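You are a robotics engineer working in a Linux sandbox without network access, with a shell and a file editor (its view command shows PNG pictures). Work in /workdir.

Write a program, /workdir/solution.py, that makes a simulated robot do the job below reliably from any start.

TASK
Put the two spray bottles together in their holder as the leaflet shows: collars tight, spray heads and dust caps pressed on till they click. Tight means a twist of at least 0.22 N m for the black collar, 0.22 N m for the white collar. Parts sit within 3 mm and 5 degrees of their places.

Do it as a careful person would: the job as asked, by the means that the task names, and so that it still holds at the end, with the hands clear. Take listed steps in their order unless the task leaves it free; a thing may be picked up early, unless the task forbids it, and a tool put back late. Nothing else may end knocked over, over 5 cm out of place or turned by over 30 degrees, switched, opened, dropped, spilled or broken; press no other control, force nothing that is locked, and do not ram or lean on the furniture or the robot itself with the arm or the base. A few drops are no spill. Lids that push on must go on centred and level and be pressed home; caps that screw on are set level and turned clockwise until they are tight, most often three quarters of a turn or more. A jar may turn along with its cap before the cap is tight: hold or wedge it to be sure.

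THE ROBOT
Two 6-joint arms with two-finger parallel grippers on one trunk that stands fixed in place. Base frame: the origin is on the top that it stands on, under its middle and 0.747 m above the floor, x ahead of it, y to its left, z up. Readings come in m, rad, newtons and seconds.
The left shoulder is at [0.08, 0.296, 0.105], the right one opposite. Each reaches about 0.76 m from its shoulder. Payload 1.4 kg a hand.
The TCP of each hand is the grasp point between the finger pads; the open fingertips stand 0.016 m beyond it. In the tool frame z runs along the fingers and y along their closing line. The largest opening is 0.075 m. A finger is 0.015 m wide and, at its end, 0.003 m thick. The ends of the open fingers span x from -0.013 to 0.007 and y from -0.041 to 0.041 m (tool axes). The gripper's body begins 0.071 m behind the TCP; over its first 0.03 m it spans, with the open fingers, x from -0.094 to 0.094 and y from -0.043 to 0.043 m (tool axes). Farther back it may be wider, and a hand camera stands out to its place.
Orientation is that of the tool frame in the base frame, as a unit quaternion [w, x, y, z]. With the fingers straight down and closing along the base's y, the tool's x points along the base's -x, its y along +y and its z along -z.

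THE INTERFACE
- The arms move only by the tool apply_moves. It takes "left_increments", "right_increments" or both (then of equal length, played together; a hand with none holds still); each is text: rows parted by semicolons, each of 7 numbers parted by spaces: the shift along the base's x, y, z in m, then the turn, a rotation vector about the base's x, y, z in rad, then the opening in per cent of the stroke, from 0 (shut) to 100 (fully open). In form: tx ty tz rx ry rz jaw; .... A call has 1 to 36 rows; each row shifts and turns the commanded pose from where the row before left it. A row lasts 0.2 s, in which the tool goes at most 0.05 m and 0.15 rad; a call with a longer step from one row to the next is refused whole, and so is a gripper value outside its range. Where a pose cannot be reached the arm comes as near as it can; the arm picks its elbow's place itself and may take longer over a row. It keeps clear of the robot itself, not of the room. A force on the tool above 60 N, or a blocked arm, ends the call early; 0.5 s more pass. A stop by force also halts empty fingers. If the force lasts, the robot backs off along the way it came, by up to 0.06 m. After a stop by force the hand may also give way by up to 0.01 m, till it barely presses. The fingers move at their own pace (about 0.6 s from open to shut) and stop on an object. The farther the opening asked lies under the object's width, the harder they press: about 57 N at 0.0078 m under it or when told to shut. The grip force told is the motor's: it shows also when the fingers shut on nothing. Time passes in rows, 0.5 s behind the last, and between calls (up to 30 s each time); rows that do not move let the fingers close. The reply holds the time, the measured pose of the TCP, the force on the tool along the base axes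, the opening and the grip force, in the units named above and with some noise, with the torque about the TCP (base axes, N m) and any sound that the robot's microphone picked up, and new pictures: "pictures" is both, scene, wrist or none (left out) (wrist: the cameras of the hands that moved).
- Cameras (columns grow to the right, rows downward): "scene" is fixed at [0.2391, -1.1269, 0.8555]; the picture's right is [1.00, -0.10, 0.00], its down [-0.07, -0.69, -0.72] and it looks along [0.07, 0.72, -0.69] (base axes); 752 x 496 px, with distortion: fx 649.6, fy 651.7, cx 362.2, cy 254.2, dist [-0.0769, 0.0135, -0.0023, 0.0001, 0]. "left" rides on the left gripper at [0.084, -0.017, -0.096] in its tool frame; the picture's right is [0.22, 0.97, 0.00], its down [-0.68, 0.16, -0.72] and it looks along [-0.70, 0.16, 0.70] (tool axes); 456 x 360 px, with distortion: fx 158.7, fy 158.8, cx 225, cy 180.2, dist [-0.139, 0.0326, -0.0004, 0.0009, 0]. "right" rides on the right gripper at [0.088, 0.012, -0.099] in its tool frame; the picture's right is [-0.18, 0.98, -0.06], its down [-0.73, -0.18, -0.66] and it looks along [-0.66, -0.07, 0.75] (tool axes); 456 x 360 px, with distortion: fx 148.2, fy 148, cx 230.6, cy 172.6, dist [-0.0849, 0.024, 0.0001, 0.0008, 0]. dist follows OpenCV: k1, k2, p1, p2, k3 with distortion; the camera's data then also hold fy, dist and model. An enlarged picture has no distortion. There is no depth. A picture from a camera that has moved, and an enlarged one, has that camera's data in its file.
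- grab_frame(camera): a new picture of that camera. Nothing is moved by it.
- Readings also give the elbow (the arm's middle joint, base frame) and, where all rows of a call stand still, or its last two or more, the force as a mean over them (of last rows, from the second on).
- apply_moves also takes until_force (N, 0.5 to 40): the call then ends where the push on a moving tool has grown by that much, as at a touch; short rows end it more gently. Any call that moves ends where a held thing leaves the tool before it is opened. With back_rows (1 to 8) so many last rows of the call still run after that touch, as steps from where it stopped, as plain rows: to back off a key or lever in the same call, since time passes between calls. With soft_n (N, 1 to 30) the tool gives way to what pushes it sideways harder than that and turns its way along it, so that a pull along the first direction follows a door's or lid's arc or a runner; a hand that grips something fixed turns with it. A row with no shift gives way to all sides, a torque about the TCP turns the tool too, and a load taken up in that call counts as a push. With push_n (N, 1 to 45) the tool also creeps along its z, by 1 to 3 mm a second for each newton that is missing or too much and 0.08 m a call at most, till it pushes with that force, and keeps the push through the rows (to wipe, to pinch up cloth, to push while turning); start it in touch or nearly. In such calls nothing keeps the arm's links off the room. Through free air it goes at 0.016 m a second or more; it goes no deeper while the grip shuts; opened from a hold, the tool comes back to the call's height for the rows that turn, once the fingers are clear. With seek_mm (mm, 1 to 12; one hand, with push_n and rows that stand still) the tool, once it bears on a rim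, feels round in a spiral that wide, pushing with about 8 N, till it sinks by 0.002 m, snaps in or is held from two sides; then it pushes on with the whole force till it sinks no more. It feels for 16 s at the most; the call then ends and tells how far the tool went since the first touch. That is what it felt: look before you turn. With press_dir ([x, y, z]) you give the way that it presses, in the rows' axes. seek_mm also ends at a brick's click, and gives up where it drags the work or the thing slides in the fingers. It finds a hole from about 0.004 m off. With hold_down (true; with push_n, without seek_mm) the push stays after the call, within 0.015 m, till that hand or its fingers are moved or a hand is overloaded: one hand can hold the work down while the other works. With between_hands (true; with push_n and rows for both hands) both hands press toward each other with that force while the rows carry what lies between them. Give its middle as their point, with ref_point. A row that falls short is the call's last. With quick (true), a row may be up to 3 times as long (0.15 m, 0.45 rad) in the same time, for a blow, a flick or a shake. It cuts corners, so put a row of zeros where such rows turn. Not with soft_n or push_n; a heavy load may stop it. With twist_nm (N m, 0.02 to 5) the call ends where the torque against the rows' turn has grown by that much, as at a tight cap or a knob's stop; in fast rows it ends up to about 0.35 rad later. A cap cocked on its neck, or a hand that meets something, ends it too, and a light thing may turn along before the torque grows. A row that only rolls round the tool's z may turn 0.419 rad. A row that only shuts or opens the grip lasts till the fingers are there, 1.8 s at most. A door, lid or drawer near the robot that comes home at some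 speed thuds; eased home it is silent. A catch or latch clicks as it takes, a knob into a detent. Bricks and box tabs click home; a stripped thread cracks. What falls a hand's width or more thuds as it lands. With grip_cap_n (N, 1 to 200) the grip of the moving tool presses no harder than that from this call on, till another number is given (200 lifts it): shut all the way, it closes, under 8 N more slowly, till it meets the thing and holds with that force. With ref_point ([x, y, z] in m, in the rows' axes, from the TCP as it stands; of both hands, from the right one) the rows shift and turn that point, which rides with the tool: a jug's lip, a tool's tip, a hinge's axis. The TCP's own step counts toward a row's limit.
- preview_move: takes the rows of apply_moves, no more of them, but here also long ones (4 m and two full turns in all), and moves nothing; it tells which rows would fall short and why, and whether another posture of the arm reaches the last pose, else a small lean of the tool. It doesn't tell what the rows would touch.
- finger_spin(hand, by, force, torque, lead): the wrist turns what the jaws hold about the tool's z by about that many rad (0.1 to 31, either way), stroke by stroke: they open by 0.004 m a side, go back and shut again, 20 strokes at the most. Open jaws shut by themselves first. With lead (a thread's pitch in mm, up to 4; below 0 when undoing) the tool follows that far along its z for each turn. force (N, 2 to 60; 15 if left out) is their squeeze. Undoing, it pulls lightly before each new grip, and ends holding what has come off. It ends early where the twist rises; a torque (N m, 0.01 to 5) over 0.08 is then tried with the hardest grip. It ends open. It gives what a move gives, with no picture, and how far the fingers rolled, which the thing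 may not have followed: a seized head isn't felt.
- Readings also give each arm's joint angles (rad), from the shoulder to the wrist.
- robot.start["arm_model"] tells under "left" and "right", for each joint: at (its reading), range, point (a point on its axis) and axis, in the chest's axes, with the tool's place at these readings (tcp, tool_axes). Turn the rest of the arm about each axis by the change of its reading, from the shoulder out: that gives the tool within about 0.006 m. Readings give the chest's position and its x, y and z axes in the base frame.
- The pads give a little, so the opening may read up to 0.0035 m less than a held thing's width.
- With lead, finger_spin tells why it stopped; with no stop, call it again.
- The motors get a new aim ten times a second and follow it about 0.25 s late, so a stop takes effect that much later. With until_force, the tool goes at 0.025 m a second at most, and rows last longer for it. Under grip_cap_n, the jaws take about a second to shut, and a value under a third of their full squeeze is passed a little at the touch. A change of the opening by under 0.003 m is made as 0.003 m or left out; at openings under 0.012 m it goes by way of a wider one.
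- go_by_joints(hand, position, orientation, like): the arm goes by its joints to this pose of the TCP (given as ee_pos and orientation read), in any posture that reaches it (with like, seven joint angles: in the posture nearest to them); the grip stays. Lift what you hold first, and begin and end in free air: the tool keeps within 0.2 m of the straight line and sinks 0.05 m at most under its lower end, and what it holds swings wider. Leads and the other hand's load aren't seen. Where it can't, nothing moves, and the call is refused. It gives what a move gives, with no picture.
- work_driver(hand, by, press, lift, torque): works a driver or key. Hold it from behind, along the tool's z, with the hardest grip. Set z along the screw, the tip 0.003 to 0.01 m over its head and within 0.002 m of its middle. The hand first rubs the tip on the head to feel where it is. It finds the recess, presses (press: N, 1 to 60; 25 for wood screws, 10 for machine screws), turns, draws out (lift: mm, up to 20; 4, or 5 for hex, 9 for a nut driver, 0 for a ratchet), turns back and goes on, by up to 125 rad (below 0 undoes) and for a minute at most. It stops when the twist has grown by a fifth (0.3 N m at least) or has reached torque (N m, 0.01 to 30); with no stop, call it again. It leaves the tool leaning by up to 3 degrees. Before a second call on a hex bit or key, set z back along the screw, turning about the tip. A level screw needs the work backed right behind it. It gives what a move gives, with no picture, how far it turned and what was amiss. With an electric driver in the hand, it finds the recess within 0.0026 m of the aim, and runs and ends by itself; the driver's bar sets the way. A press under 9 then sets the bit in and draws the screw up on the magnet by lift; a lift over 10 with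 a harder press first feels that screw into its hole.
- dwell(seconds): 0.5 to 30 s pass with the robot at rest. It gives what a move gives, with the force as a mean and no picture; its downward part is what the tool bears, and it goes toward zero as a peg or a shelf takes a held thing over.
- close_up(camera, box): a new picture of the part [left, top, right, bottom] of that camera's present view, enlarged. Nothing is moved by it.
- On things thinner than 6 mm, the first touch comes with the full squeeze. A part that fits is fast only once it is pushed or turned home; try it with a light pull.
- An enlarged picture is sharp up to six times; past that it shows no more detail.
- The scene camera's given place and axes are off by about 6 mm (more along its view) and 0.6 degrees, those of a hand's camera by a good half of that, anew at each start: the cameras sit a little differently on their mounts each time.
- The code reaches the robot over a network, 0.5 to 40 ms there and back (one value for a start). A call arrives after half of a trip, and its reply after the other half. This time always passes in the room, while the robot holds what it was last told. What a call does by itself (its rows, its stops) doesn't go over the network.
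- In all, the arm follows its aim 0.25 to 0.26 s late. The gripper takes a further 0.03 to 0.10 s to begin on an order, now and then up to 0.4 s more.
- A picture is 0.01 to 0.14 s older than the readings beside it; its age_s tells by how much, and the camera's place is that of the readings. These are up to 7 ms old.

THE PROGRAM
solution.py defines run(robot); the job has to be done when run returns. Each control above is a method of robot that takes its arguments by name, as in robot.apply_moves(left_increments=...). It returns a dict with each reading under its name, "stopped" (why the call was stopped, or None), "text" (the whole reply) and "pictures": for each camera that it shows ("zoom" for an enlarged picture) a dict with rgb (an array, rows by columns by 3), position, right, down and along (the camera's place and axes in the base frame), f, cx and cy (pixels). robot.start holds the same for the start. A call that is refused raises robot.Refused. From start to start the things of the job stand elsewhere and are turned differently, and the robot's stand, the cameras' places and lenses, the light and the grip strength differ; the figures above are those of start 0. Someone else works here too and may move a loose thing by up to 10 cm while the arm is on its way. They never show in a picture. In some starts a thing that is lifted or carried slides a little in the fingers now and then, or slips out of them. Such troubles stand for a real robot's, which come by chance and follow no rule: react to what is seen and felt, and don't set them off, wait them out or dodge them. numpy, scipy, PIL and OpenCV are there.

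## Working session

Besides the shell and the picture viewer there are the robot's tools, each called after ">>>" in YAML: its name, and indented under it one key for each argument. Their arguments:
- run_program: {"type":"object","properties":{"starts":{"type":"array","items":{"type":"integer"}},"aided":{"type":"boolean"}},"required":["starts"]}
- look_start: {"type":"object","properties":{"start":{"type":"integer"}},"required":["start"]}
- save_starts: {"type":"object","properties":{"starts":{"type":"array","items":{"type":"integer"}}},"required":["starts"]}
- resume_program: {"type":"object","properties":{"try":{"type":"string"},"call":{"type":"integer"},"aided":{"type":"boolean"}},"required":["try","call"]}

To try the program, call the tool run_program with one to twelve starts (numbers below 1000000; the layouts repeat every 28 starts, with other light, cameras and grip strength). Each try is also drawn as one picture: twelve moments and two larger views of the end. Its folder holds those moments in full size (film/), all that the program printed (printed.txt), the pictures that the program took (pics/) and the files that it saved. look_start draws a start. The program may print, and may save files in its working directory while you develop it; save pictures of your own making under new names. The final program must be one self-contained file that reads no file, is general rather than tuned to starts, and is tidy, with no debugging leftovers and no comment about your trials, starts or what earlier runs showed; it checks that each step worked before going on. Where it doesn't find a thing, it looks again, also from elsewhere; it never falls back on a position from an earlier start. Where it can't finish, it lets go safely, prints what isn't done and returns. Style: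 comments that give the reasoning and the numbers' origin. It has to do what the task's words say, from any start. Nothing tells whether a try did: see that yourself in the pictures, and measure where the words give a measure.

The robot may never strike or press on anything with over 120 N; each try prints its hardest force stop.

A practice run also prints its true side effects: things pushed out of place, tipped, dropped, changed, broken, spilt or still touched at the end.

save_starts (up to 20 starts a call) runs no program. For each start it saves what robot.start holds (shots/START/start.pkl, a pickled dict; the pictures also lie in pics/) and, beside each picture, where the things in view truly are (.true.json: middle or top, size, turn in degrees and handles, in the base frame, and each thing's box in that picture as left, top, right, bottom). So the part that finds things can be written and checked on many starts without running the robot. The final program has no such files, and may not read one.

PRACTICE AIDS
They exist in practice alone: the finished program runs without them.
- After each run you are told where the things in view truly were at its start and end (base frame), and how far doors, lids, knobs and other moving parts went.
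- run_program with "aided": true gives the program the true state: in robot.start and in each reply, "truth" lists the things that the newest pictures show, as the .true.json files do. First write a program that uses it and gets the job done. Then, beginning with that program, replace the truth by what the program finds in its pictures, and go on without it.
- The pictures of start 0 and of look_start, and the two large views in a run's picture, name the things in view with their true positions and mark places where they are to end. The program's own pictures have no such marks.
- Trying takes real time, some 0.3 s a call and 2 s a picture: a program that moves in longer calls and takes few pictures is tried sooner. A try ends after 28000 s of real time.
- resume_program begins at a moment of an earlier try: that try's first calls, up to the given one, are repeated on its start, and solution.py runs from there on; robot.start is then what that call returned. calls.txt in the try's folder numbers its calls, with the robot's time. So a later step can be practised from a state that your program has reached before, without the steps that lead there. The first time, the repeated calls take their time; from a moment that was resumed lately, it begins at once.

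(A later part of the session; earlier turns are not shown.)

```bash
cd /workdir; python tools/sum.py 035 | sed -E 's/s{8,}/s8+/g; s/(\.n){4,}/.n4+/g' | cut -c1-800
```

```text
035_start140 s8+ B0_176(r0). B1_216(r0). P0_261(r20). P1_319(r25). C0_378(r5)..c[T0.33] B0_515. C1_540(r-20>)(r5).c <a pose is out of reach> B1_694. <a pose is out of reach> B1_716 C1_717(r5)c[T0.36] B1_789. H0_812 <no grasp takes black head to its place> H0_818(r5).!sn45 H1_871(r25).n.!sn42 K0_955(r110>)(r60)..!sn42 K1_1084(r135>) <clear cap cannot be set down as it is held> K1_1104 <clear cap cannot be set down as it is held> K1_1128s(r60).!sn42 <Both spray bottles are together.> <real 1979 cpu 235 MB 340> 

035_start141 ss B0_87(l5). B1_125(l0). P0_159(l30). P1_219(l25). C0_284 <no grasp takes black collar to its place> C0_292(l0>)(l-30>)s8+ <not found: black collar> C0_692s8+ <not found: black collar> C0_1036s8+ <not found: black collar> C0_1432s8+ <not found: black collar> C0_1681s8+ <CAPPED> <real 2433 cpu 903 MB 341> 

035_start143 ssssss B0_139(l5). B1_181(l25). P0_222(l25). P1_286(l20). C0_343(l10)..c[T0.37] B0_520. C1_545(l10).c[T0.49] B1_727. H0_748(l10).!sn21 H1_794(l10).!sn39 K0_846(l80)...!sn39 K1_947(l55)........!sn36 <Both spray bottles are together.> <real 1767 cpu 156 MB 340> 

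035_start145 ssss B0_109(r0). B1_149(r0). P0_187(r25). P1_237(r20). C0_292(r25).c[T0.45] B0_430. C1_454(r5).c[T0.39] B1_603. H0_628(r25).!sn15 H1_676(r40). <arm was stopped on its way (a row fell short)> H1_728 <white head has not clicked> H1_769!sn6 K0_789(r85>)(r55)... <grey cap has not clicked> K0_935 <grey cap has not clicked> K0_971 <grey cap has not clicked> K0_1007 <grey cap has not clicked> K0_1044 <grey cap has not clicked> K0_1081 <grey cap has not clicked> K1_1118(r60)............ <clear cap does not go in> K1_1311...m!sn36 <grey cap> <real 2196 cpu 180 MB 342> 

035_start154 ssss B0_112(r5).. B1_164(r5). P0_203(r60). P1_269(r45). C0_332(r20).c[T0.35] B0_465. C1_490(r15).c[T0.38] B1_625. H0_647(r45). <arm was stopped on its way ((right hand): arm was blocked> H0_700 <black head has not clicked> H0_717 H0_722s8+ <not found: black head> B1_970ss(r-45) <fingers have not got blue bottle> B1_1032(r-45).. H0_1091s8+ <not found: black head> H0_1305s8+ <not found: black head> H1_1524(r30).!sn12 K1_1567s(r75)...!sn45 <black head, grey cap> <real 2418 cpu 484 MB 340> 

035_start164 s8+ B0_218(r5). B1_258(r-5). P0_295(r25). P1_354(l80)m <MOVED pump rack 406 407 [-7. 10.]> <blue bottle is not seen where it should be> P1_436.. C0_497(r0)...c[T0.35] B0_680. <a pose is out of reach> B0_705 C1_706(r0>) <no grasp takes white collar to its place> C1_750 <no grasp takes white collar to its place> C1_758 <no grasp takes white collar to its place> C1_764 <no grasp takes white collar to its place> C1_770 <no grasp takes white collar to its place> C1_776 <no grasp takes white collar to its place> H0_784(r10).!sn21 K0_832s(l80)..!sn12 <white collar, white head, clear cap> <real 1539 cpu 333 MB 341> 

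035_start166 sssssss B0_154(r10). B1_196(r0). P0_238(r25). P1_296(r35). C0_362(r10).c[T0.37] B0_526. C1_550(r35).c[T0.36] B1_721.. H0_760(r5).!sn15 H1_799Ds(r35). <arm was stopped on its way ((right hand): arm was blocked> H1_876 H1_881s8+ <not found: white head> H1_1117s8+ <not found: white head> H1_1388s8+!ths8+ <not found: white head> B1_1631sss(r85>)(r-45)...... <CAPPED> <real 2656 cpu 548 MB 341> 
```

```bash
cd /workdir && wc -l src/*.py && ls tools exp
```

```text
   109 src/10_geometry.py
    82 src/20_kinematics.py
   274 src/30_shapes.py
   220 src/40_fitting.py
    82 src/50_calibration.py
   182 src/60_hand.py
   257 src/70_planner.py
   187 src/75_finding.py
   184 src/80_survey.py
   169 src/82_search.py
   159 src/84_grasping.py
   210 src/85_handling.py
   133 src/86_seating.py
   195 src/88_screwing.py
   128 src/90_assembly.py
  2571 total
exp:
cont.py
e1.py
e10.py
e2.py
e3.py
e4.py
e5.py
e6.py
e7.py
e8.py
e9.py
errmodel.py
exp1.py
feas.py
fingerfit.py
full.py
h1.py
holderfit.py
meet.py
partfit.py
phys.py
s1.py
s2.py
s3.py
s4.py
shapeopt.py
shapeopt2.py
t1.py
t2.py
t3.py
t4.py

tools:
build.py
dev.py
ed.py
lib.py
mock.py
mont.py
p.sh
seg.sh
stat.py
sum.py
viz.py
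x.sh
```

```bash
cd /workdir && cat src/86_seating.py
```

```text
# ---------------------------------------------------------------------------------------------
# Putting parts onto their seats, and pressing heads and caps home.
# ---------------------------------------------------------------------------------------------

# How far above the bottle's bottom each part's origin ends, and the collar's where its thread begins.
RISES = {"pump": 0.0903, "collar": 0.087, "head": 0.1078, "cap": 0.094}
LEAD = 0.003 / (2 * math.pi)    # of the thread, per rad
THREAD = 15.0                   # rad from its beginning to tight
# A part that is held up by less than this has gone in: about half way to the rim on which it would stand otherwise.
GONE_IN = {"bottle": 0.004, "pump": 0.004, "collar": 0.0018, "head": 0.008, "cap": 0.0032}
# Where to try, in steps of the parts' play: along the camera's view, in which it errs most, and across.
PECKS = 0.0011 * np.array([(0, 0), (-1, 0), (1, 0), (0, 1), (0, -1), (-2, 0), (2, 0), (0, 0), (-1, 1), (1, -1), (-1, -1), (1, 1)])
PRESSING_POINT = np.array([0.004, 0, 0.015])    # where the shut fingertips bear, in the tool frame
HARDEST_PRESS = 54                              # N; a fifth is lost in the joints, and push fits take up to 38


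class Seating(Handling):
    def rise(self, kit, kind):
        return (RISES[kind] - (kind == "collar") * kit.turned * LEAD) * self.scale

    def seat(self, kit, kind):
        return upright(kit.socket if kind == "bottle" else kit["bottle"].pose[:3, 3] + UP * self.rise(kit, kind))

    def is_seated(self, kit, kind):
        """Look whether a part is on its seat. It counts as gone only if close views from both sides do not show it."""
        part = kit[kind]
        part.pose = self.seat(kit, kind)
        for side in (None, self.holder.pose[:3, 1], -self.holder.pose[:3, 1]):
            if side is not None and not self.come_close(part, side) or self.measure(part, 0.005, 0.002):
                return True
        self.lose(part)
        return False

    def take_aim(self, kit):
        """Measure the held part and what it goes onto from one posture, so that the arm's errors cancel."""
        part, bottle, pump = self.held, kit["bottle"], kit["pump"]
        seen = {part: self.measure_held()}
        if part is not bottle:
            seen[bottle] = self.measure(bottle, 0.005)
        # By the third try both have been looked at from elsewhere, and it is this view that is poor.
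        if not all(seen.values()) and self.tries[part] < 3:
            raise Trouble(f"the {min(seen, key=seen.get).name} is not seen where it should be")
        point = self.seat(kit, part.kind)[:3, 3]
        if part.kind == "collar" and pump.pose is not None and self.measure(pump, 0.004):
            point[:2] += 0.6 * (pump.pose[:2, 3] - point[:2])    # its flange may stand out over the neck
        return point

    def has_caught(self, kit, lift):
        """Raise the held part from where it has landed, and see whether the bottle comes along."""
        bottle = kit["bottle"]
        self.worker.settle(shifted(self.landing, UP * lift), 0.002)
        _, fits = self.sighting(bottle, [bottle.pose, shifted(bottle.pose, UP * lift)], 0.006, 0.002)
        fit = best_fit(filter(None, fits))
        if fit and fit.pose[2, 3] - bottle.pose[2, 3] < 0.4 * lift:
            self.landing = None
        trace("caught", self.landing is not None)
        return self.landing is not None

    def push_head(self, kit):
        """A head fits too closely to drop over the stem, so it is pushed. Returns whether the stem has taken it."""
        arm, point = self.worker, carry(self.grip, self.held.shape.middle)
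        arm.grip(0, grip_cap_n=45)
        arm.press(point, 45)    # about what the pads hold
        self.landing = arm.tool
        if not arm.clicked:
            self.measure_held()
            if not self.has_caught(kit, HOLDS["head"].lift):
                return False
            arm.descend(self.landing, HOLDS["head"].lift)
        return True

    def insert(self, kit, twist=0):
        """Take the held part down onto its seat. Where it lands on a rim, it is lifted and tried a little aside."""
        arm, part = self.worker, self.held
        height = lift = HOLDS[part.kind].lift
        place = self.bring([self.seat(kit, part.kind)], lift, twist)
        place[:3, 3], arm.clicked = self.take_aim(kit), False
        if part.kind == "pump":    # once its tube is in, the neck is seen from much nearer
            height = 0.026 + arm.descend(shifted(place, UP * 0.026) @ inverse(self.grip), lift - 0.026)
            place[:3, 3] = self.take_aim(kit)
        along = unit((place[:3, 3] - (arm.tool @ arm.calibration.mount)[:3, 3]) * [1, 1, 0])
        for number, aside in enumerate(PECKS @ [along, np.cross(UP, along)]):
            far = 3 if height > 0.05 else 1    # the end of a pump's tube swings wider
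            left = arm.descend(shifted(place, far * aside) @ inverse(self.grip), height)
            self.landing = arm.tool if part.kind in ("collar", "head") and left < 0.009 else None
            if part.kind != "pump" or left > 0.01:    # too little shows of a pump in its bottle
                self.measure_held()
            trace("LEFT", part.name, left * 1e3, (self.held_pose - place)[:3, 3] * 1e3, aside * 1e3, arm.clicked)
            left = self.held_pose[2, 3] - place[2, 3]
            if arm.clicked or left < GONE_IN[part.kind] * (1 + number / 20):
                self.landing = arm.tool
                if part.kind != "head" or arm.clicked or self.push_head(kit):
                    return place
            height = left + 0.004
            arm.pursue(shifted(arm.tool, UP * (place[2, 3] + height - self.held_pose[2, 3])))
        raise Trouble(f"the {part.name} does not go in")

    def pressing_pose(self, part, top):
        """The arm, and its tool pose, that can best push down on the top of a part with the shut fingertips."""
        tilts = np.arange(5, 70, 5) * DEG
        turns = (SPINS[:, None, :3, :3] @ about(1, -tilts) @ FINGERS_DOWN).reshape(-1, 3, 3)
        tools = pose(turns, top) @ upright(-PRESSING_POINT)
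        choices = []
        for arm in self.room.arms:
            q, loaded = arm.calibration.joints(tools), arm.bearing_down(tools, HARDEST_PRESS, PRESSING_POINT)
            # The less of the push the soft wrist has to bear, the truer it is.
            cost = self.awkwardness(arm, part, tools, 0, 0.02, 0.5) + 3 * norm(loaded - q) + (arm is not self.worker)
            cost = np.where(arm.slack(loaded) > 0, cost, np.inf)
            choices.append((cost.min(), arm, tools[cost.argmin()]))
        cost, arm, T = min(choices, key=lambda choice: choice[0])
        trace("pressing", cost, arm.side, arm.calibration.joints(T), T[:3, 2])
        if not np.isfinite(cost):
            raise Trouble(f"neither arm can press on the {part.name}")
        return arm, T

    def press_home(self, kit, part):
        arm, T = self.pressing_pose(part, carry(self.seat(kit, part.kind), UP * part.shape.top))
        self.employ(arm)
        arm.asked_opening, arm.clicked = 0.0, False
        arm.travel(arm.calibration.joints(shifted(T, UP * 0.02)))
        before = self.seat(kit, part.kind)
        self.measure(kit["bottle"], 0.005)
        T = shifted(T, (self.seat(kit, part.kind) - before)[:3, 3])
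        # Feel for it first: a push into thin air would be a lunge.
        height = arm.descend(shifted(T, -UP * 0.004), 0.016)
        trace("touch", height * 1e3 - 4)
        if height > 0.0015:
            arm.press(PRESSING_POINT, HARDEST_PRESS)
        arm.pursue(shifted(T, UP * 0.02))
        if not arm.clicked:
            raise Trouble(f"the {part.name} has not clicked")
```

```bash
cd /workdir && cat src/90_assembly.py
```

```text
# ---------------------------------------------------------------------------------------------
# The job: the leaflet's steps in their order, each for both bottles, and each checked.
# ---------------------------------------------------------------------------------------------

STEPS = ("bottle", "pump", "collar", "head", "cap")
MOST_TRIES = 6    # for one part


class Assembly(Screwing):
    def __init__(self, robot):
        super().__init__(robot)
        self.done, self.tries = set(), Counter()

    def fit(self, kit, kind):
        part = kit[kind]
        if self.held not in (part, None):
            self.free_hand()
        if kind == "collar":
            self.start_thread(kit)
            return self.tighten(kit)
        self.worker.clicked = False
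        if not kit.lies_under(part.pose):    # one that was left on its seat may only lack the press
            if part is not self.held:
                self.fetch(part, self.seat(kit, kind))
            place = self.insert(kit)
            self.release()
            part.pose = place
        elif is_small(part) and not self.is_seated(kit, kind):
            return False
        if not is_small(part):
            return self.is_seated(kit, kind)
        if not self.worker.clicked:
            self.press_home(kit, part)
        return True

    def back_out(self):
        """After trouble, take the held part clear of its seat. Returns whether it is still in the hand and free."""
        arm, part = self.worker, self.held
        kit, part.pose = self.kit_of(part), None
        arm.grip(0)
        if not kit.lies_under(self.held_pose):
            return arm.opening > 0.003
        # Over a socket, fingers that have lost their part may have shut on what stands there.
        if not self.grips_it():
            return False
        if is_small(part) and self.landing is not None:    # it might take the bottle along
            arm.pursue(self.landing)
            return False
        short = self.seat(kit, part.kind)[2, 3] + HOLDS[part.kind].lift - self.held_pose[2, 3]
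        arm.pursue(shifted(arm.tool, UP * max(short, 0)))
        return True

    def free_hand(self):
        """Leave the worker empty and raised. What it still holds is set down, not dropped."""
        arm, part = self.worker, self.held
        with suppress(Trouble):
            if part and self.back_out():
                self.set_down(self.free_places(part, 30, 0.3))
        if self.held:
            kit, part.pose, self.held = self.kit_of(part), self.held_pose, None
            arm.relax()
            arm.grip(self.width + 0.008)
            if kit.lies_under(part.pose):
                part.pose = self.seat(kit, part.kind)
            else:
                self.lose(part)
        arm.rise(0.14)

    def review(self):
        """See whether the bottles, and the pumps that nothing covers yet, are still in their places."""
        for kit in self.kits:
            bare = not kit.turned and not kit.lies_under(kit["collar"].pose)
            for part in [kit["bottle"]] + [kit["pump"]] * bare:
                if part in self.done and not (kit["bottle"] in self.done and self.is_seated(kit, part.kind)):
                    self.done.discard(part)
                    self.lose(part)

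    def recover(self):
        """A part that is still well in the hand gets a second go. Otherwise take a fresh look at things."""
        if not (self.held and self.tries[self.held] < 2 and self.back_out() and self.grips_it() and self.measure_held()):
            self.free_hand()
            self.review()

    def next_step(self):
        """The first one that is not done. Those of a kit end at a part that has been given up."""
        first = [(kit, kind) for kit in self.kits for kind in [kind for kind in STEPS if kit[kind] not in self.done][:1]]
        return min(((kit, kind) for kit, kind in first if self.tries[kit[kind]] < MOST_TRIES),
                   key=lambda step: STEPS.index(step[1]), default=None)

    def prepare(self):
        self.find_holder()
        self.calibrate_worker()
        self.park(self.helper)
        self.sight_fingers(self.helper)
        self.take_stock()

    def assemble(self):
        while step := self.next_step():
            kit, kind = step
            self.tries[kit[kind]] += 1
            trace_step(self, kit, kind)
            try:
                if self.fit(kit, kind):
                    self.done.add(kit[kind])
                    self.tries[kit[kind]] -= 1
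                if not self.next_step():
                    self.review()
            except (Trouble, self.robot.Refused) as trouble:
                print(f"{kit[kind].name}: {trouble}")
                trace("TROUBLE", tru(kit[kind].name))
                with suppress(Trouble):
                    self.recover()


def run(robot):
    job = Assembly(robot)
    try:
        job.prepare()
        job.assemble()
    except (Trouble, robot.Refused) as trouble:
        print(f"Cannot go on: {trouble}")
    with suppress(Trouble):
        job.free_hand()
        job.worker.rise(0.22)
    undone = [name for names in KITS for name in names if name not in {part.name for part in job.done}]
    print("Not done: " + ", ".join(undone) if undone else "Both spray bottles are together.")
```

```bash
cd /workdir && cat src/60_hand.py src/85_handling.py
```

```text
# ---------------------------------------------------------------------------------------------
# The working hand: moves given in the table frame, and its camera.
# ---------------------------------------------------------------------------------------------

STROKE = 0.075
ROW_SECONDS = 0.2
MOST_ROWS = 36
STIFFNESS = np.array([80, 80, 80, 10, 10, 10])     # N m per rad, from the force read when a joint is off its aim
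MOST_BIAS = np.array([0.003] * 3 + [0.02] * 3)     # friction explains no more; beyond it something is in the way


class Trouble(Exception):
    """A step did not go as it should."""


def close_up(robot, camera, whole, points):
    """An enlarged picture round points in the camera's frame, or None if they are out of view."""
    pixels = whole.project(points[points[:, 2] > 0.01])
    if not whole.holds(pixels).any():
        return None
    low, high = np.maximum(pixels.min(0), 0), np.minimum(pixels.max(0), whole.size - 1)
    half = whole.size / 2 * min(max(((high - low) / whole.size).max(), 1 / 6), 0.98)    # sharp up to six times
    middle = np.clip((low + high) / 2, half, whole.size - half)
    box = [int(round(v)) for v in (*(middle - half), *(middle + half))]
    return Picture(robot.close_up(camera=camera, box=box)["pictures"]["zoom"])


class Hand:
    def __init__(self, robot, side):
        self.robot, self.side = robot, side
        model = robot.start["arm_model"][side]
        self.links = Links(model)
        self.q, self.lag = self.links.from_readings(model["at"]), 0.0
        self.aim = self.links.tool(self.q)    # the commanded pose, in the readings' terms
        self.whole = Picture(robot.start["pictures"][side])
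        self.calibration = Calibration(self.links, inverse(self.aim) @ self.whole.told)
        self.bias, self.clicked = np.zeros(6), False
        self.note(robot.start)
        self.asked_opening = min(self.opening, STROKE)

    def note(self, reply):
        w, x, y, z = reply[self.side + "_orientation"]
        self.read = pose(Rotation.from_quat([x, y, z, w]).as_matrix(), reply[self.side + "_ee_pos"])
        coarse, fine = self.links.from_readings(reply[self.side + "_joint angles"]), self.links.joints(self.read)
        self.turn_to(fine if np.abs(fine - coarse).max() < 0.03 else coarse)
        self.opening = reply[self.side + "_width"]
        self.force = np.array(reply.get(self.side + "_mean force", reply[self.side + "_wrist_force"]))
        self.torque = np.array(reply[self.side + "_torque"]) @ self.read[:3, :3]    # in the tool's axes
        self.clicked |= bool(re.search(r"heard.*(snap|click)", reply.get("text", "")))
        return reply

    def turn_to(self, q):
        play = max(self.calibration.value["play"][0], 1e-4)
        self.lag, self.q = float(np.clip(self.lag - (q[0] - self.q[0]) / play, -1, 1)), q

    @property
    def tool(self):
        return self.calibration.tool(self.q, self.lag)

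    @property
    def joints(self):
        return self.q + self.calibration.error(self.q, self.lag)

    def rows(self, steps):
        jaw = 100 * self.asked_opening / STROKE
        return {self.side + "_increments": "; ".join(" ".join(f"{v:.6f}" for v in (*step, jaw)) for step in steps)}

    def play(self, steps, **options):
        """Run rows of steps, in as many calls as it takes; ends at the first call that is stopped."""
        for first in range(0, len(steps), MOST_ROWS):
            part = steps[first:first + MOST_ROWS]
            reply = self.note(self.robot.apply_moves(**self.rows(part), **options))
            for step in part:
                self.aim = nudged(self.aim, step)
            if "out of reach" in reply["text"] and not reply["stopped"]:
                # The robot's aim is now unknown. A stop resets it, and friction trips the lightest one at any stir.
                stir = np.outer([1, 1, -1, -1], [0, 0, 0.003, 0, 0, 0])
                reply = {**self.note(self.robot.apply_moves(**self.rows(stir), until_force=0.5)), "stopped": "a row fell short"}
            if reply["stopped"]:    # the robot goes on from where the tool has got to
                self.aim = self.read
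                break
        return reply

    def steps_through(self, true_joints):
        aims = np.concatenate([[self.aim], self.links.tool(self.calibration.reading(true_joints))])
        steps = []
        for step in between(aims[:-1], aims[1:]):
            pieces = math.ceil(max(norm(step[:3]) / 0.048, norm(step[3:]) / 0.145, 1e-6))
            steps += [step / pieces] * pieces
        return steps

    def follow(self, true_joints):
        if not np.isfinite(true_joints).all():
            raise Trouble("a pose is out of reach")
        reply = self.play(self.steps_through(true_joints) + [np.zeros(6)])
        if reply["stopped"]:
            raise Trouble(f"the arm was stopped on its way ({reply['stopped']})")

    def joints_for(self, T):
        q = self.calibration.joints(T)
        if not self.links.slack(self.calibration.reading(q)) > -0.01:
            raise Trouble("a pose is out of reach")
        return q

    def step_to(self, T):
        """The step from the present aim to the one that brings the tool to T."""
        return between(self.aim, self.links.tool(self.calibration.reading(self.joints_for(T))))

    def glide(self, step, speed=0.08, **options):
        count = math.ceil(max(norm(step[:3]) / (speed * ROW_SECONDS), norm(step[3:]) / 0.1, 1))
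        return self.play([step / count] * count + [np.zeros(6)], **options)

    def line(self, T, speed=0.08, **options):
        return self.glide(self.step_to(T), speed, **options)

    def pursue(self, T, speed=0.05, upward=0.7):
        """Go to T and learn by how much friction and load keep the tool off its aim; returns that miss.

        upward: the share of the miss in height that is learnt; none, where something may be in the way.
        """
        reply = self.line(nudged(T, self.bias), speed)
        if reply["stopped"]:
            raise Trouble(f"the arm was stopped ({reply['stopped']})")
        miss = between(self.tool, T)
        self.bias = np.clip(self.bias + miss * [0.7, 0.7, upward, 0.4, 0.4, 0.4], -MOST_BIAS, MOST_BIAS)
        return miss

    def settle(self, T, within=0.5 * MM, speed=0.05):
        self.bias = np.zeros(6)
        for _ in range(6):
            if norm(self.pursue(T, speed)[:3]) < within:
                break

    def descend(self, T, height):
        """Take the tool straight down from that height to T. Returns how far above T it was held up."""
        past = []
        self.settle(shifted(T, UP * height))
        while height > -0.006:
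            height -= np.clip(height / 5, 0.0015, 0.01)
            miss = self.pursue(shifted(T, UP * height), upward=0)
            left = height - miss[2]
            past.append((height, left))
            trace("lower", height * 1e3, miss * 1e3, self.force)
            # The force reading is too coarse for parts this light; being held up shows in the way made.
            earlier = [was for asked, was in past if asked - height > 0.004]
            if left < 0.0006 or earlier and earlier[-1] - left < 0.001:
                break
        return left

    def relax(self):
        """Take the aim back to where the tool is, so that it does not spring when it lets go."""
        self.glide(between(self.aim, self.read))

    def leverage(self, q, point):
        """For true joint angles: how a point fixed to the tool moves with each joint, a row per joint."""
        tools = self.links.tool(q[..., None, :] + np.vstack([np.zeros(6), 1e-5 * np.eye(6)]))
        places = carry(tools, point)
        return (places[..., 1:, :] - places[..., :1, :]) / 1e-5

    def bearing_down(self, T, force, point):
        """The joint angles to aim for, so that the tool at T pushes straight down through that point of its own.

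        Aiming the tool itself lower would not do: the soft wrist would turn that into a sideways shove.
        """
        q = self.calibration.joints(T)
        return q - force * self.leverage(q, point)[..., 2] / STIFFNESS

    def press(self, point, most):
        """Push down from where the tool is, 3 N harder each time, until something clicks; then ease off."""
        T = self.tool
        for force in np.arange(6, most + 1, 3):
            self.follow(self.bearing_down(T, force, point)[None])
            trace("press", force, between(T, self.tool) * 1e3, self.force)
            if self.clicked or norm(carry(self.tool, point) - carry(T, point)) > 0.016:    # or the tool has slid off
                break
        self.follow(np.array([self.bearing_down(T, share * force, point) for share in (0.75, 0.5, 0.25, 0.1, 0)]))

    def grip(self, opening, **options):
        self.asked_opening = float(np.clip(opening, 0, STROKE))
        return self.play([np.zeros(6)] * 2, **options)


# ---------------------------------------------------------------------------------------------
# Picking parts up and setting them down.
# ---------------------------------------------------------------------------------------------

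class Handling(Grasping):
    @property
    def held_pose(self):
        return self.worker.tool @ self.grip

    def load(self):
        balls = self.held.shape.balls()
        return [np.column_stack([carry(self.grip, balls[:, :3]), balls[:, 3]])]

    def sighting(self, part, guesses, reach, height):
        """A close-up of a resting part and its fit from each guess; None for one that the picture does not bear out."""
        points = surround(part.shape, part.pose, reach + 0.004)
        picture = self.worker.look(points[points[:, 2] > part.pose[2, 3] - 0.04 - reach])    # not a pump's hidden tube
        if picture is None:
            return None, [None] * len(guesses)
        blockers = self.room.blockers(picture, [part])
        if self.held:
            blockers += [moved_hull(h, inverse(picture.eye) @ self.held_pose) for h in self.held.shape.hulls]
        fits = [fit_resting(picture, part.shape, [guess], blockers, reach, height) for guess in guesses]
        trace("see " + part.name, *[x for fit in fits if fit for x in (fit, fit.x * 1e3)], fits[0] and fits[0].pose[:3, 3] * 1e3)
        return picture, [fit if fit and fit.score > LEAST_SCORE[part.kind] - 0.1 and len(fit.support) > 50 and fit.share > 0.15
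                         and abs(fit.x[2]) < 0.003 + 2 * height else None for fit in fits]

    def measure(self, part, reach, height=0.001):
        """Place a resting part anew, within reach of where it is thought to be; False if it is not there."""
        _, (fit,) = self.sighting(part, [part.pose], reach, height)
        if fit:
            part.pose = fit.pose
        return bool(fit)

    def come_close(self, part, side):
        """Bring the camera near a part, as much as may be on that side of it; False if it cannot get there."""
        arm, target = self.worker, carry(part.pose, UP * HOLDS[part.kind].height)
        q, eyes = arm.viewpoints(target, 0.14 if is_small(part) else 0.18, 0.28, 0.025)
        away = eyes[:, :3, 3] - target
        merit = unit(away) @ unit(side + UP) - 4 * norm(away) - 0.1 * norm(q - arm.joints) + 9 * self.room.in_sight(part, target, eyes)
        return arm.try_travel(q[np.argsort(-merit)])

    def inspect(self, part):
        """Make sure from close by that a loose part is what and where it seems, and which end of it is which."""
        lead = 0.0
        flip = pose(about(0, math.pi), 2 * part.shape.middle)
        for side in np.outer([1, -1], part.pose[:3, 2]) if lies(part.pose) else [-UP]:
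            self.come_close(part, side)
            guesses = [part.pose, part.pose @ flip] if is_small(part) else [part.pose]
            picture, fits = self.sighting(part, guesses, 0.007 if self.sunk(part) else 0.014, 0.002)
            best = best_fit(filter(None, fits))
            if best is None:
                return False
            part.pose = best.pose if best is fits[0] else best.pose @ flip
            scores = [fit.score if fit else LEAST_SCORE[part.kind] - 0.1 for fit in fits]
            lead += scores[0] - scores[-1]
            if not self.sunk(part):
                if self.coloured_like(picture, part.kind, part.pose, self.room.blockers(picture, [part])) not in (part, None):
                    return False
        trace("lead", lead)
        if lead < 0:
            part.pose = part.pose @ flip
        return True

    def track_down(self, part):
        """Have a fresh, close sighting of a loose part. If it is no longer where it was, search from there."""
        for _ in range(4):
            place = part.last_seen if part.pose is None else part.middle
            self.employ(next(arm for arm in self.arms_by_distance(place) if len(arm.calibration.hand_views) >= 6))
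            if part.pose is None:
                self.worker.rise(0.14)
                self.search([part], place, 0.09, ALL_FACES)
            if self.inspect(part):
                return
            self.mistakes.append((part, part.pose[:3, 3]))
            self.lose(self.rack if self.in_rack(part) else part)
        raise Trouble(f"the {part.name} is not found")

    def grips_it(self):
        return -0.0039 < self.worker.opening - self.width < 0.0015    # the pads give by up to 3.5 mm

    def measure_held(self):
        """Fit the held part in the hand camera's picture, for it may have slid or turned between the pads.

        Returns whether the picture bears it out. If it does not, the part is taken to sit as it did.
        """
        arm, part = self.worker, self.held
        if not self.grips_it():
            raise Trouble(f"the fingers are not on the {part.name}")
        picture = arm.look(surround(part.shape, self.held_pose, 0.012))
        to_camera, blockers = inverse(arm.calibration.mount), self.room.blockers(picture, [part])
        from_pads = inverse(PADS) @ self.grip

        def place(x):
            return [to_camera @ nudged(PADS, x) @ from_pads]

        def fitted(spread, start):
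            return Fit([(picture, part.shape, blockers)], place, spread, start, (12, 8, 4, 2.5))

        guesses = [place([0, 0, 0, 0, tilt, 0])[0] for tilt in np.linspace(-0.3, 0.3, 21)]
        starts = [between(PADS, arm.calibration.mount @ T @ inverse(from_pads))
                  for _, T in likely_places(picture, part.shape, guesses, blockers, 0.01)]
        slid = best_fit(fitted([0.005, 0.001, 0.005, 0.02, 0.2, 0.02], start) for start in [None] + starts)
        # One camera tells distance poorly, so if the part has hardly moved, what was known of it still counts.
        stayed = best_fit(fitted([0.0006, 0.001, 0.0006, 0.01, 0.04, 0.01], start) for start in (None, slid.x))
        fit = slid if norm(slid.x[:3]) > 0.002 and slid.score > stayed.score else stayed
        trace("held " + part.name, fit, fit.x * 1e3, "w", arm.opening * 1e3)
        if fit.score < LEAST_SCORE[part.kind] - (0.08 if fit is slid else 0.15):
            return False
        self.grip = nudged(PADS, fit.x) @ from_pads
        return True

    def seize(self, part, pick):
        """Shut the fingers on a part, looking twice on the way: someone may have moved it."""
        self.employ(pick.arm)
        arm, grasp = self.worker, pick.turned @ pick.grasp.tool
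        wary = self.tries[part] % 2    # by the next try it has been seen afresh, so then it is these views that are poor
        arm.asked_opening = pick.opening + pick.grasp.width * (self.scale - 1)
        arm.travel(arm.calibration.joints(drawn_back(arm, part.pose @ grasp, self.standoff(part))))
        for reach, distance in ((0.008, 0.6 * self.standoff(part)), (0.004, 0)):
            if not self.measure(part, reach) and distance and wary:
                raise Trouble(f"the {part.name} is not where it was")
            arm.settle(drawn_back(arm, part.pose @ grasp, distance), 0.0007 + 0.02 * distance)
        grips = [inverse(arm.tool) @ part.pose @ turned for turned in (pick.turned, np.eye(4))]    # swivelled by the jaws, or not
        grips = [shifted(grip, carry(inverse(pick.grasp.tool) - grip, UP * HOLDS[part.kind].height) * [0, 1, 0]) for grip in grips]    # and centred
        self.held, self.width, self.landing, part.pose = part, pick.grasp.width * self.scale, None, None
        arm.grip(0, grip_cap_n=HOLDS[part.kind].squeeze)
        for self.grip in grips:
            if self.grips_it() and self.measure_held():
                return
        self.grip = grips[0]
        if wary or not self.grips_it():
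            self.release()
            raise Trouble(f"the fingers have not got the {part.name}")

    def pick_up(self, part, pick):
        sunk = self.sunk(part)
        self.seize(part, pick)
        arm = self.worker
        arm.pursue(shifted(arm.tool, UP * HOLDS[part.kind].lift) if sunk else drawn_back(arm, arm.tool, self.standoff(part)))

    def bring(self, places, lift, twist=0):
        """Carry the held part to lift above the handiest of the places. Returns that place, turned to suit the arm."""
        arm, grasp = self.worker, Grasp(inverse(self.grip)[None], np.array([self.width]), 0)
        choices = [self.options(arm, self.held, grasp, place, 0.008, lift, twist, care=0.3) for place in places]
        (cost,), (place,) = min(choices, key=lambda choice: choice[0][0])
        if not np.isfinite(cost):
            raise Trouble(f"the {self.held.name} cannot be set down as it is held")
        arm.travel(arm.calibration.joints(shifted(place, UP * lift) @ grasp.tool[0]), self.load(), 0.15)
        return place

    def release(self):
        arm, part = self.worker, self.held
        part.pose, self.held = self.held_pose, None
        arm.relax()
        arm.grip(arm.opening + 0.009)
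        arm.pursue(drawn_back(arm, arm.tool, self.standoff(part)))

    def set_down(self, places):
        part, place = self.held, self.bring(places, 0.012)
        with suppress(Trouble):
            self.measure_held()
        self.worker.descend(place @ inverse(self.grip), 0.012)
        self.release()
        part.pose = place

    def draw_out(self, part):
        """With the shut fingertips behind it, draw a part to where the fingers can get round it."""
        arm, count = self.worker, 6000
        centre, height = part.middle * [1, 1, 0], min(1.2 * part.middle[2], 0.014)
        ways, behind = heading(self.random.uniform(0, 2 * math.pi, count)), self.random.uniform(0.012, 0.045, (count, 1))
        bearing = math.atan2(*(centre - arm.links.foot)[1::-1])
        turns = arm.links.tool(self.random.uniform([bearing - 0.4, 0, 1.4, 0.6, 1.1, -2], [bearing + 0.4, 0, 3.1, 0.6, 2, 2], (count, 6)))
        starts = pose(turns[:, :3, :3], centre + UP * height - ways * behind) @ upright(-UP * FINGERTIP)
        ends = shifted(starts, ways * (behind + 0.045))
        stations = [shifted(starts, UP * 0.025), starts, ends, shifted(ends, UP * 0.025 - ways * 0.006)]
        room = np.min([self.room.gaps(centre + UP * 0.005 + ways * far, [part, arm]) for far in (0.02, 0.04, 0.06)], 0)
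        cost = (np.abs(norm(centre + ways * 0.06 - arm.links.foot) - 0.33) - np.minimum(room, 0.04) + behind[:, 0]
                + 0.03 * turns[:, 2, 2] + 0.02 * np.abs((turns[:, :3, 0] * ways).sum(1)))
        left = np.flatnonzero(room > part.shape.radius)
        for number, T in enumerate(stations):
            q = arm.calibration.joints(T[left])
            left, q = left[arm.slack(q) > 0.04], q[arm.slack(q) > 0.04]
            left = left[arm.ball_gaps(q, 0.002, ignore=[part] * (number > 1)).min(-1) > 0.003]
        if not len(left):
            raise Trouble(f"the fingers cannot get at the {part.name}")
        above, start, end, clear = (T[left[cost[left].argmin()]] for T in stations)
        trace("draw", len(left), start, end[:3, 3])
        arm.asked_opening = 0.002
        arm.travel(arm.calibration.joints(above))
        arm.settle(above, 0.001)
        for T in (start, start, shifted(start, (end - start)[:3, 3] / 2), end, clear):
            arm.pursue(T, 0.03)
        self.lose(part)

    def fetch(self, part, seat, twist=0):
        """Get a part into a hand in such a way that it can go to its seat."""
        for _ in range(6):
            self.track_down(part)
            pick = self.plan(part, seat, twist)
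            if pick is None:
                self.draw_out(part)
                continue
            self.pick_up(part, pick)
            if pick.goal is None:
                return
            self.set_down([pick.goal])
        raise Trouble(f"no grasp takes the {part.name} to its place")
```

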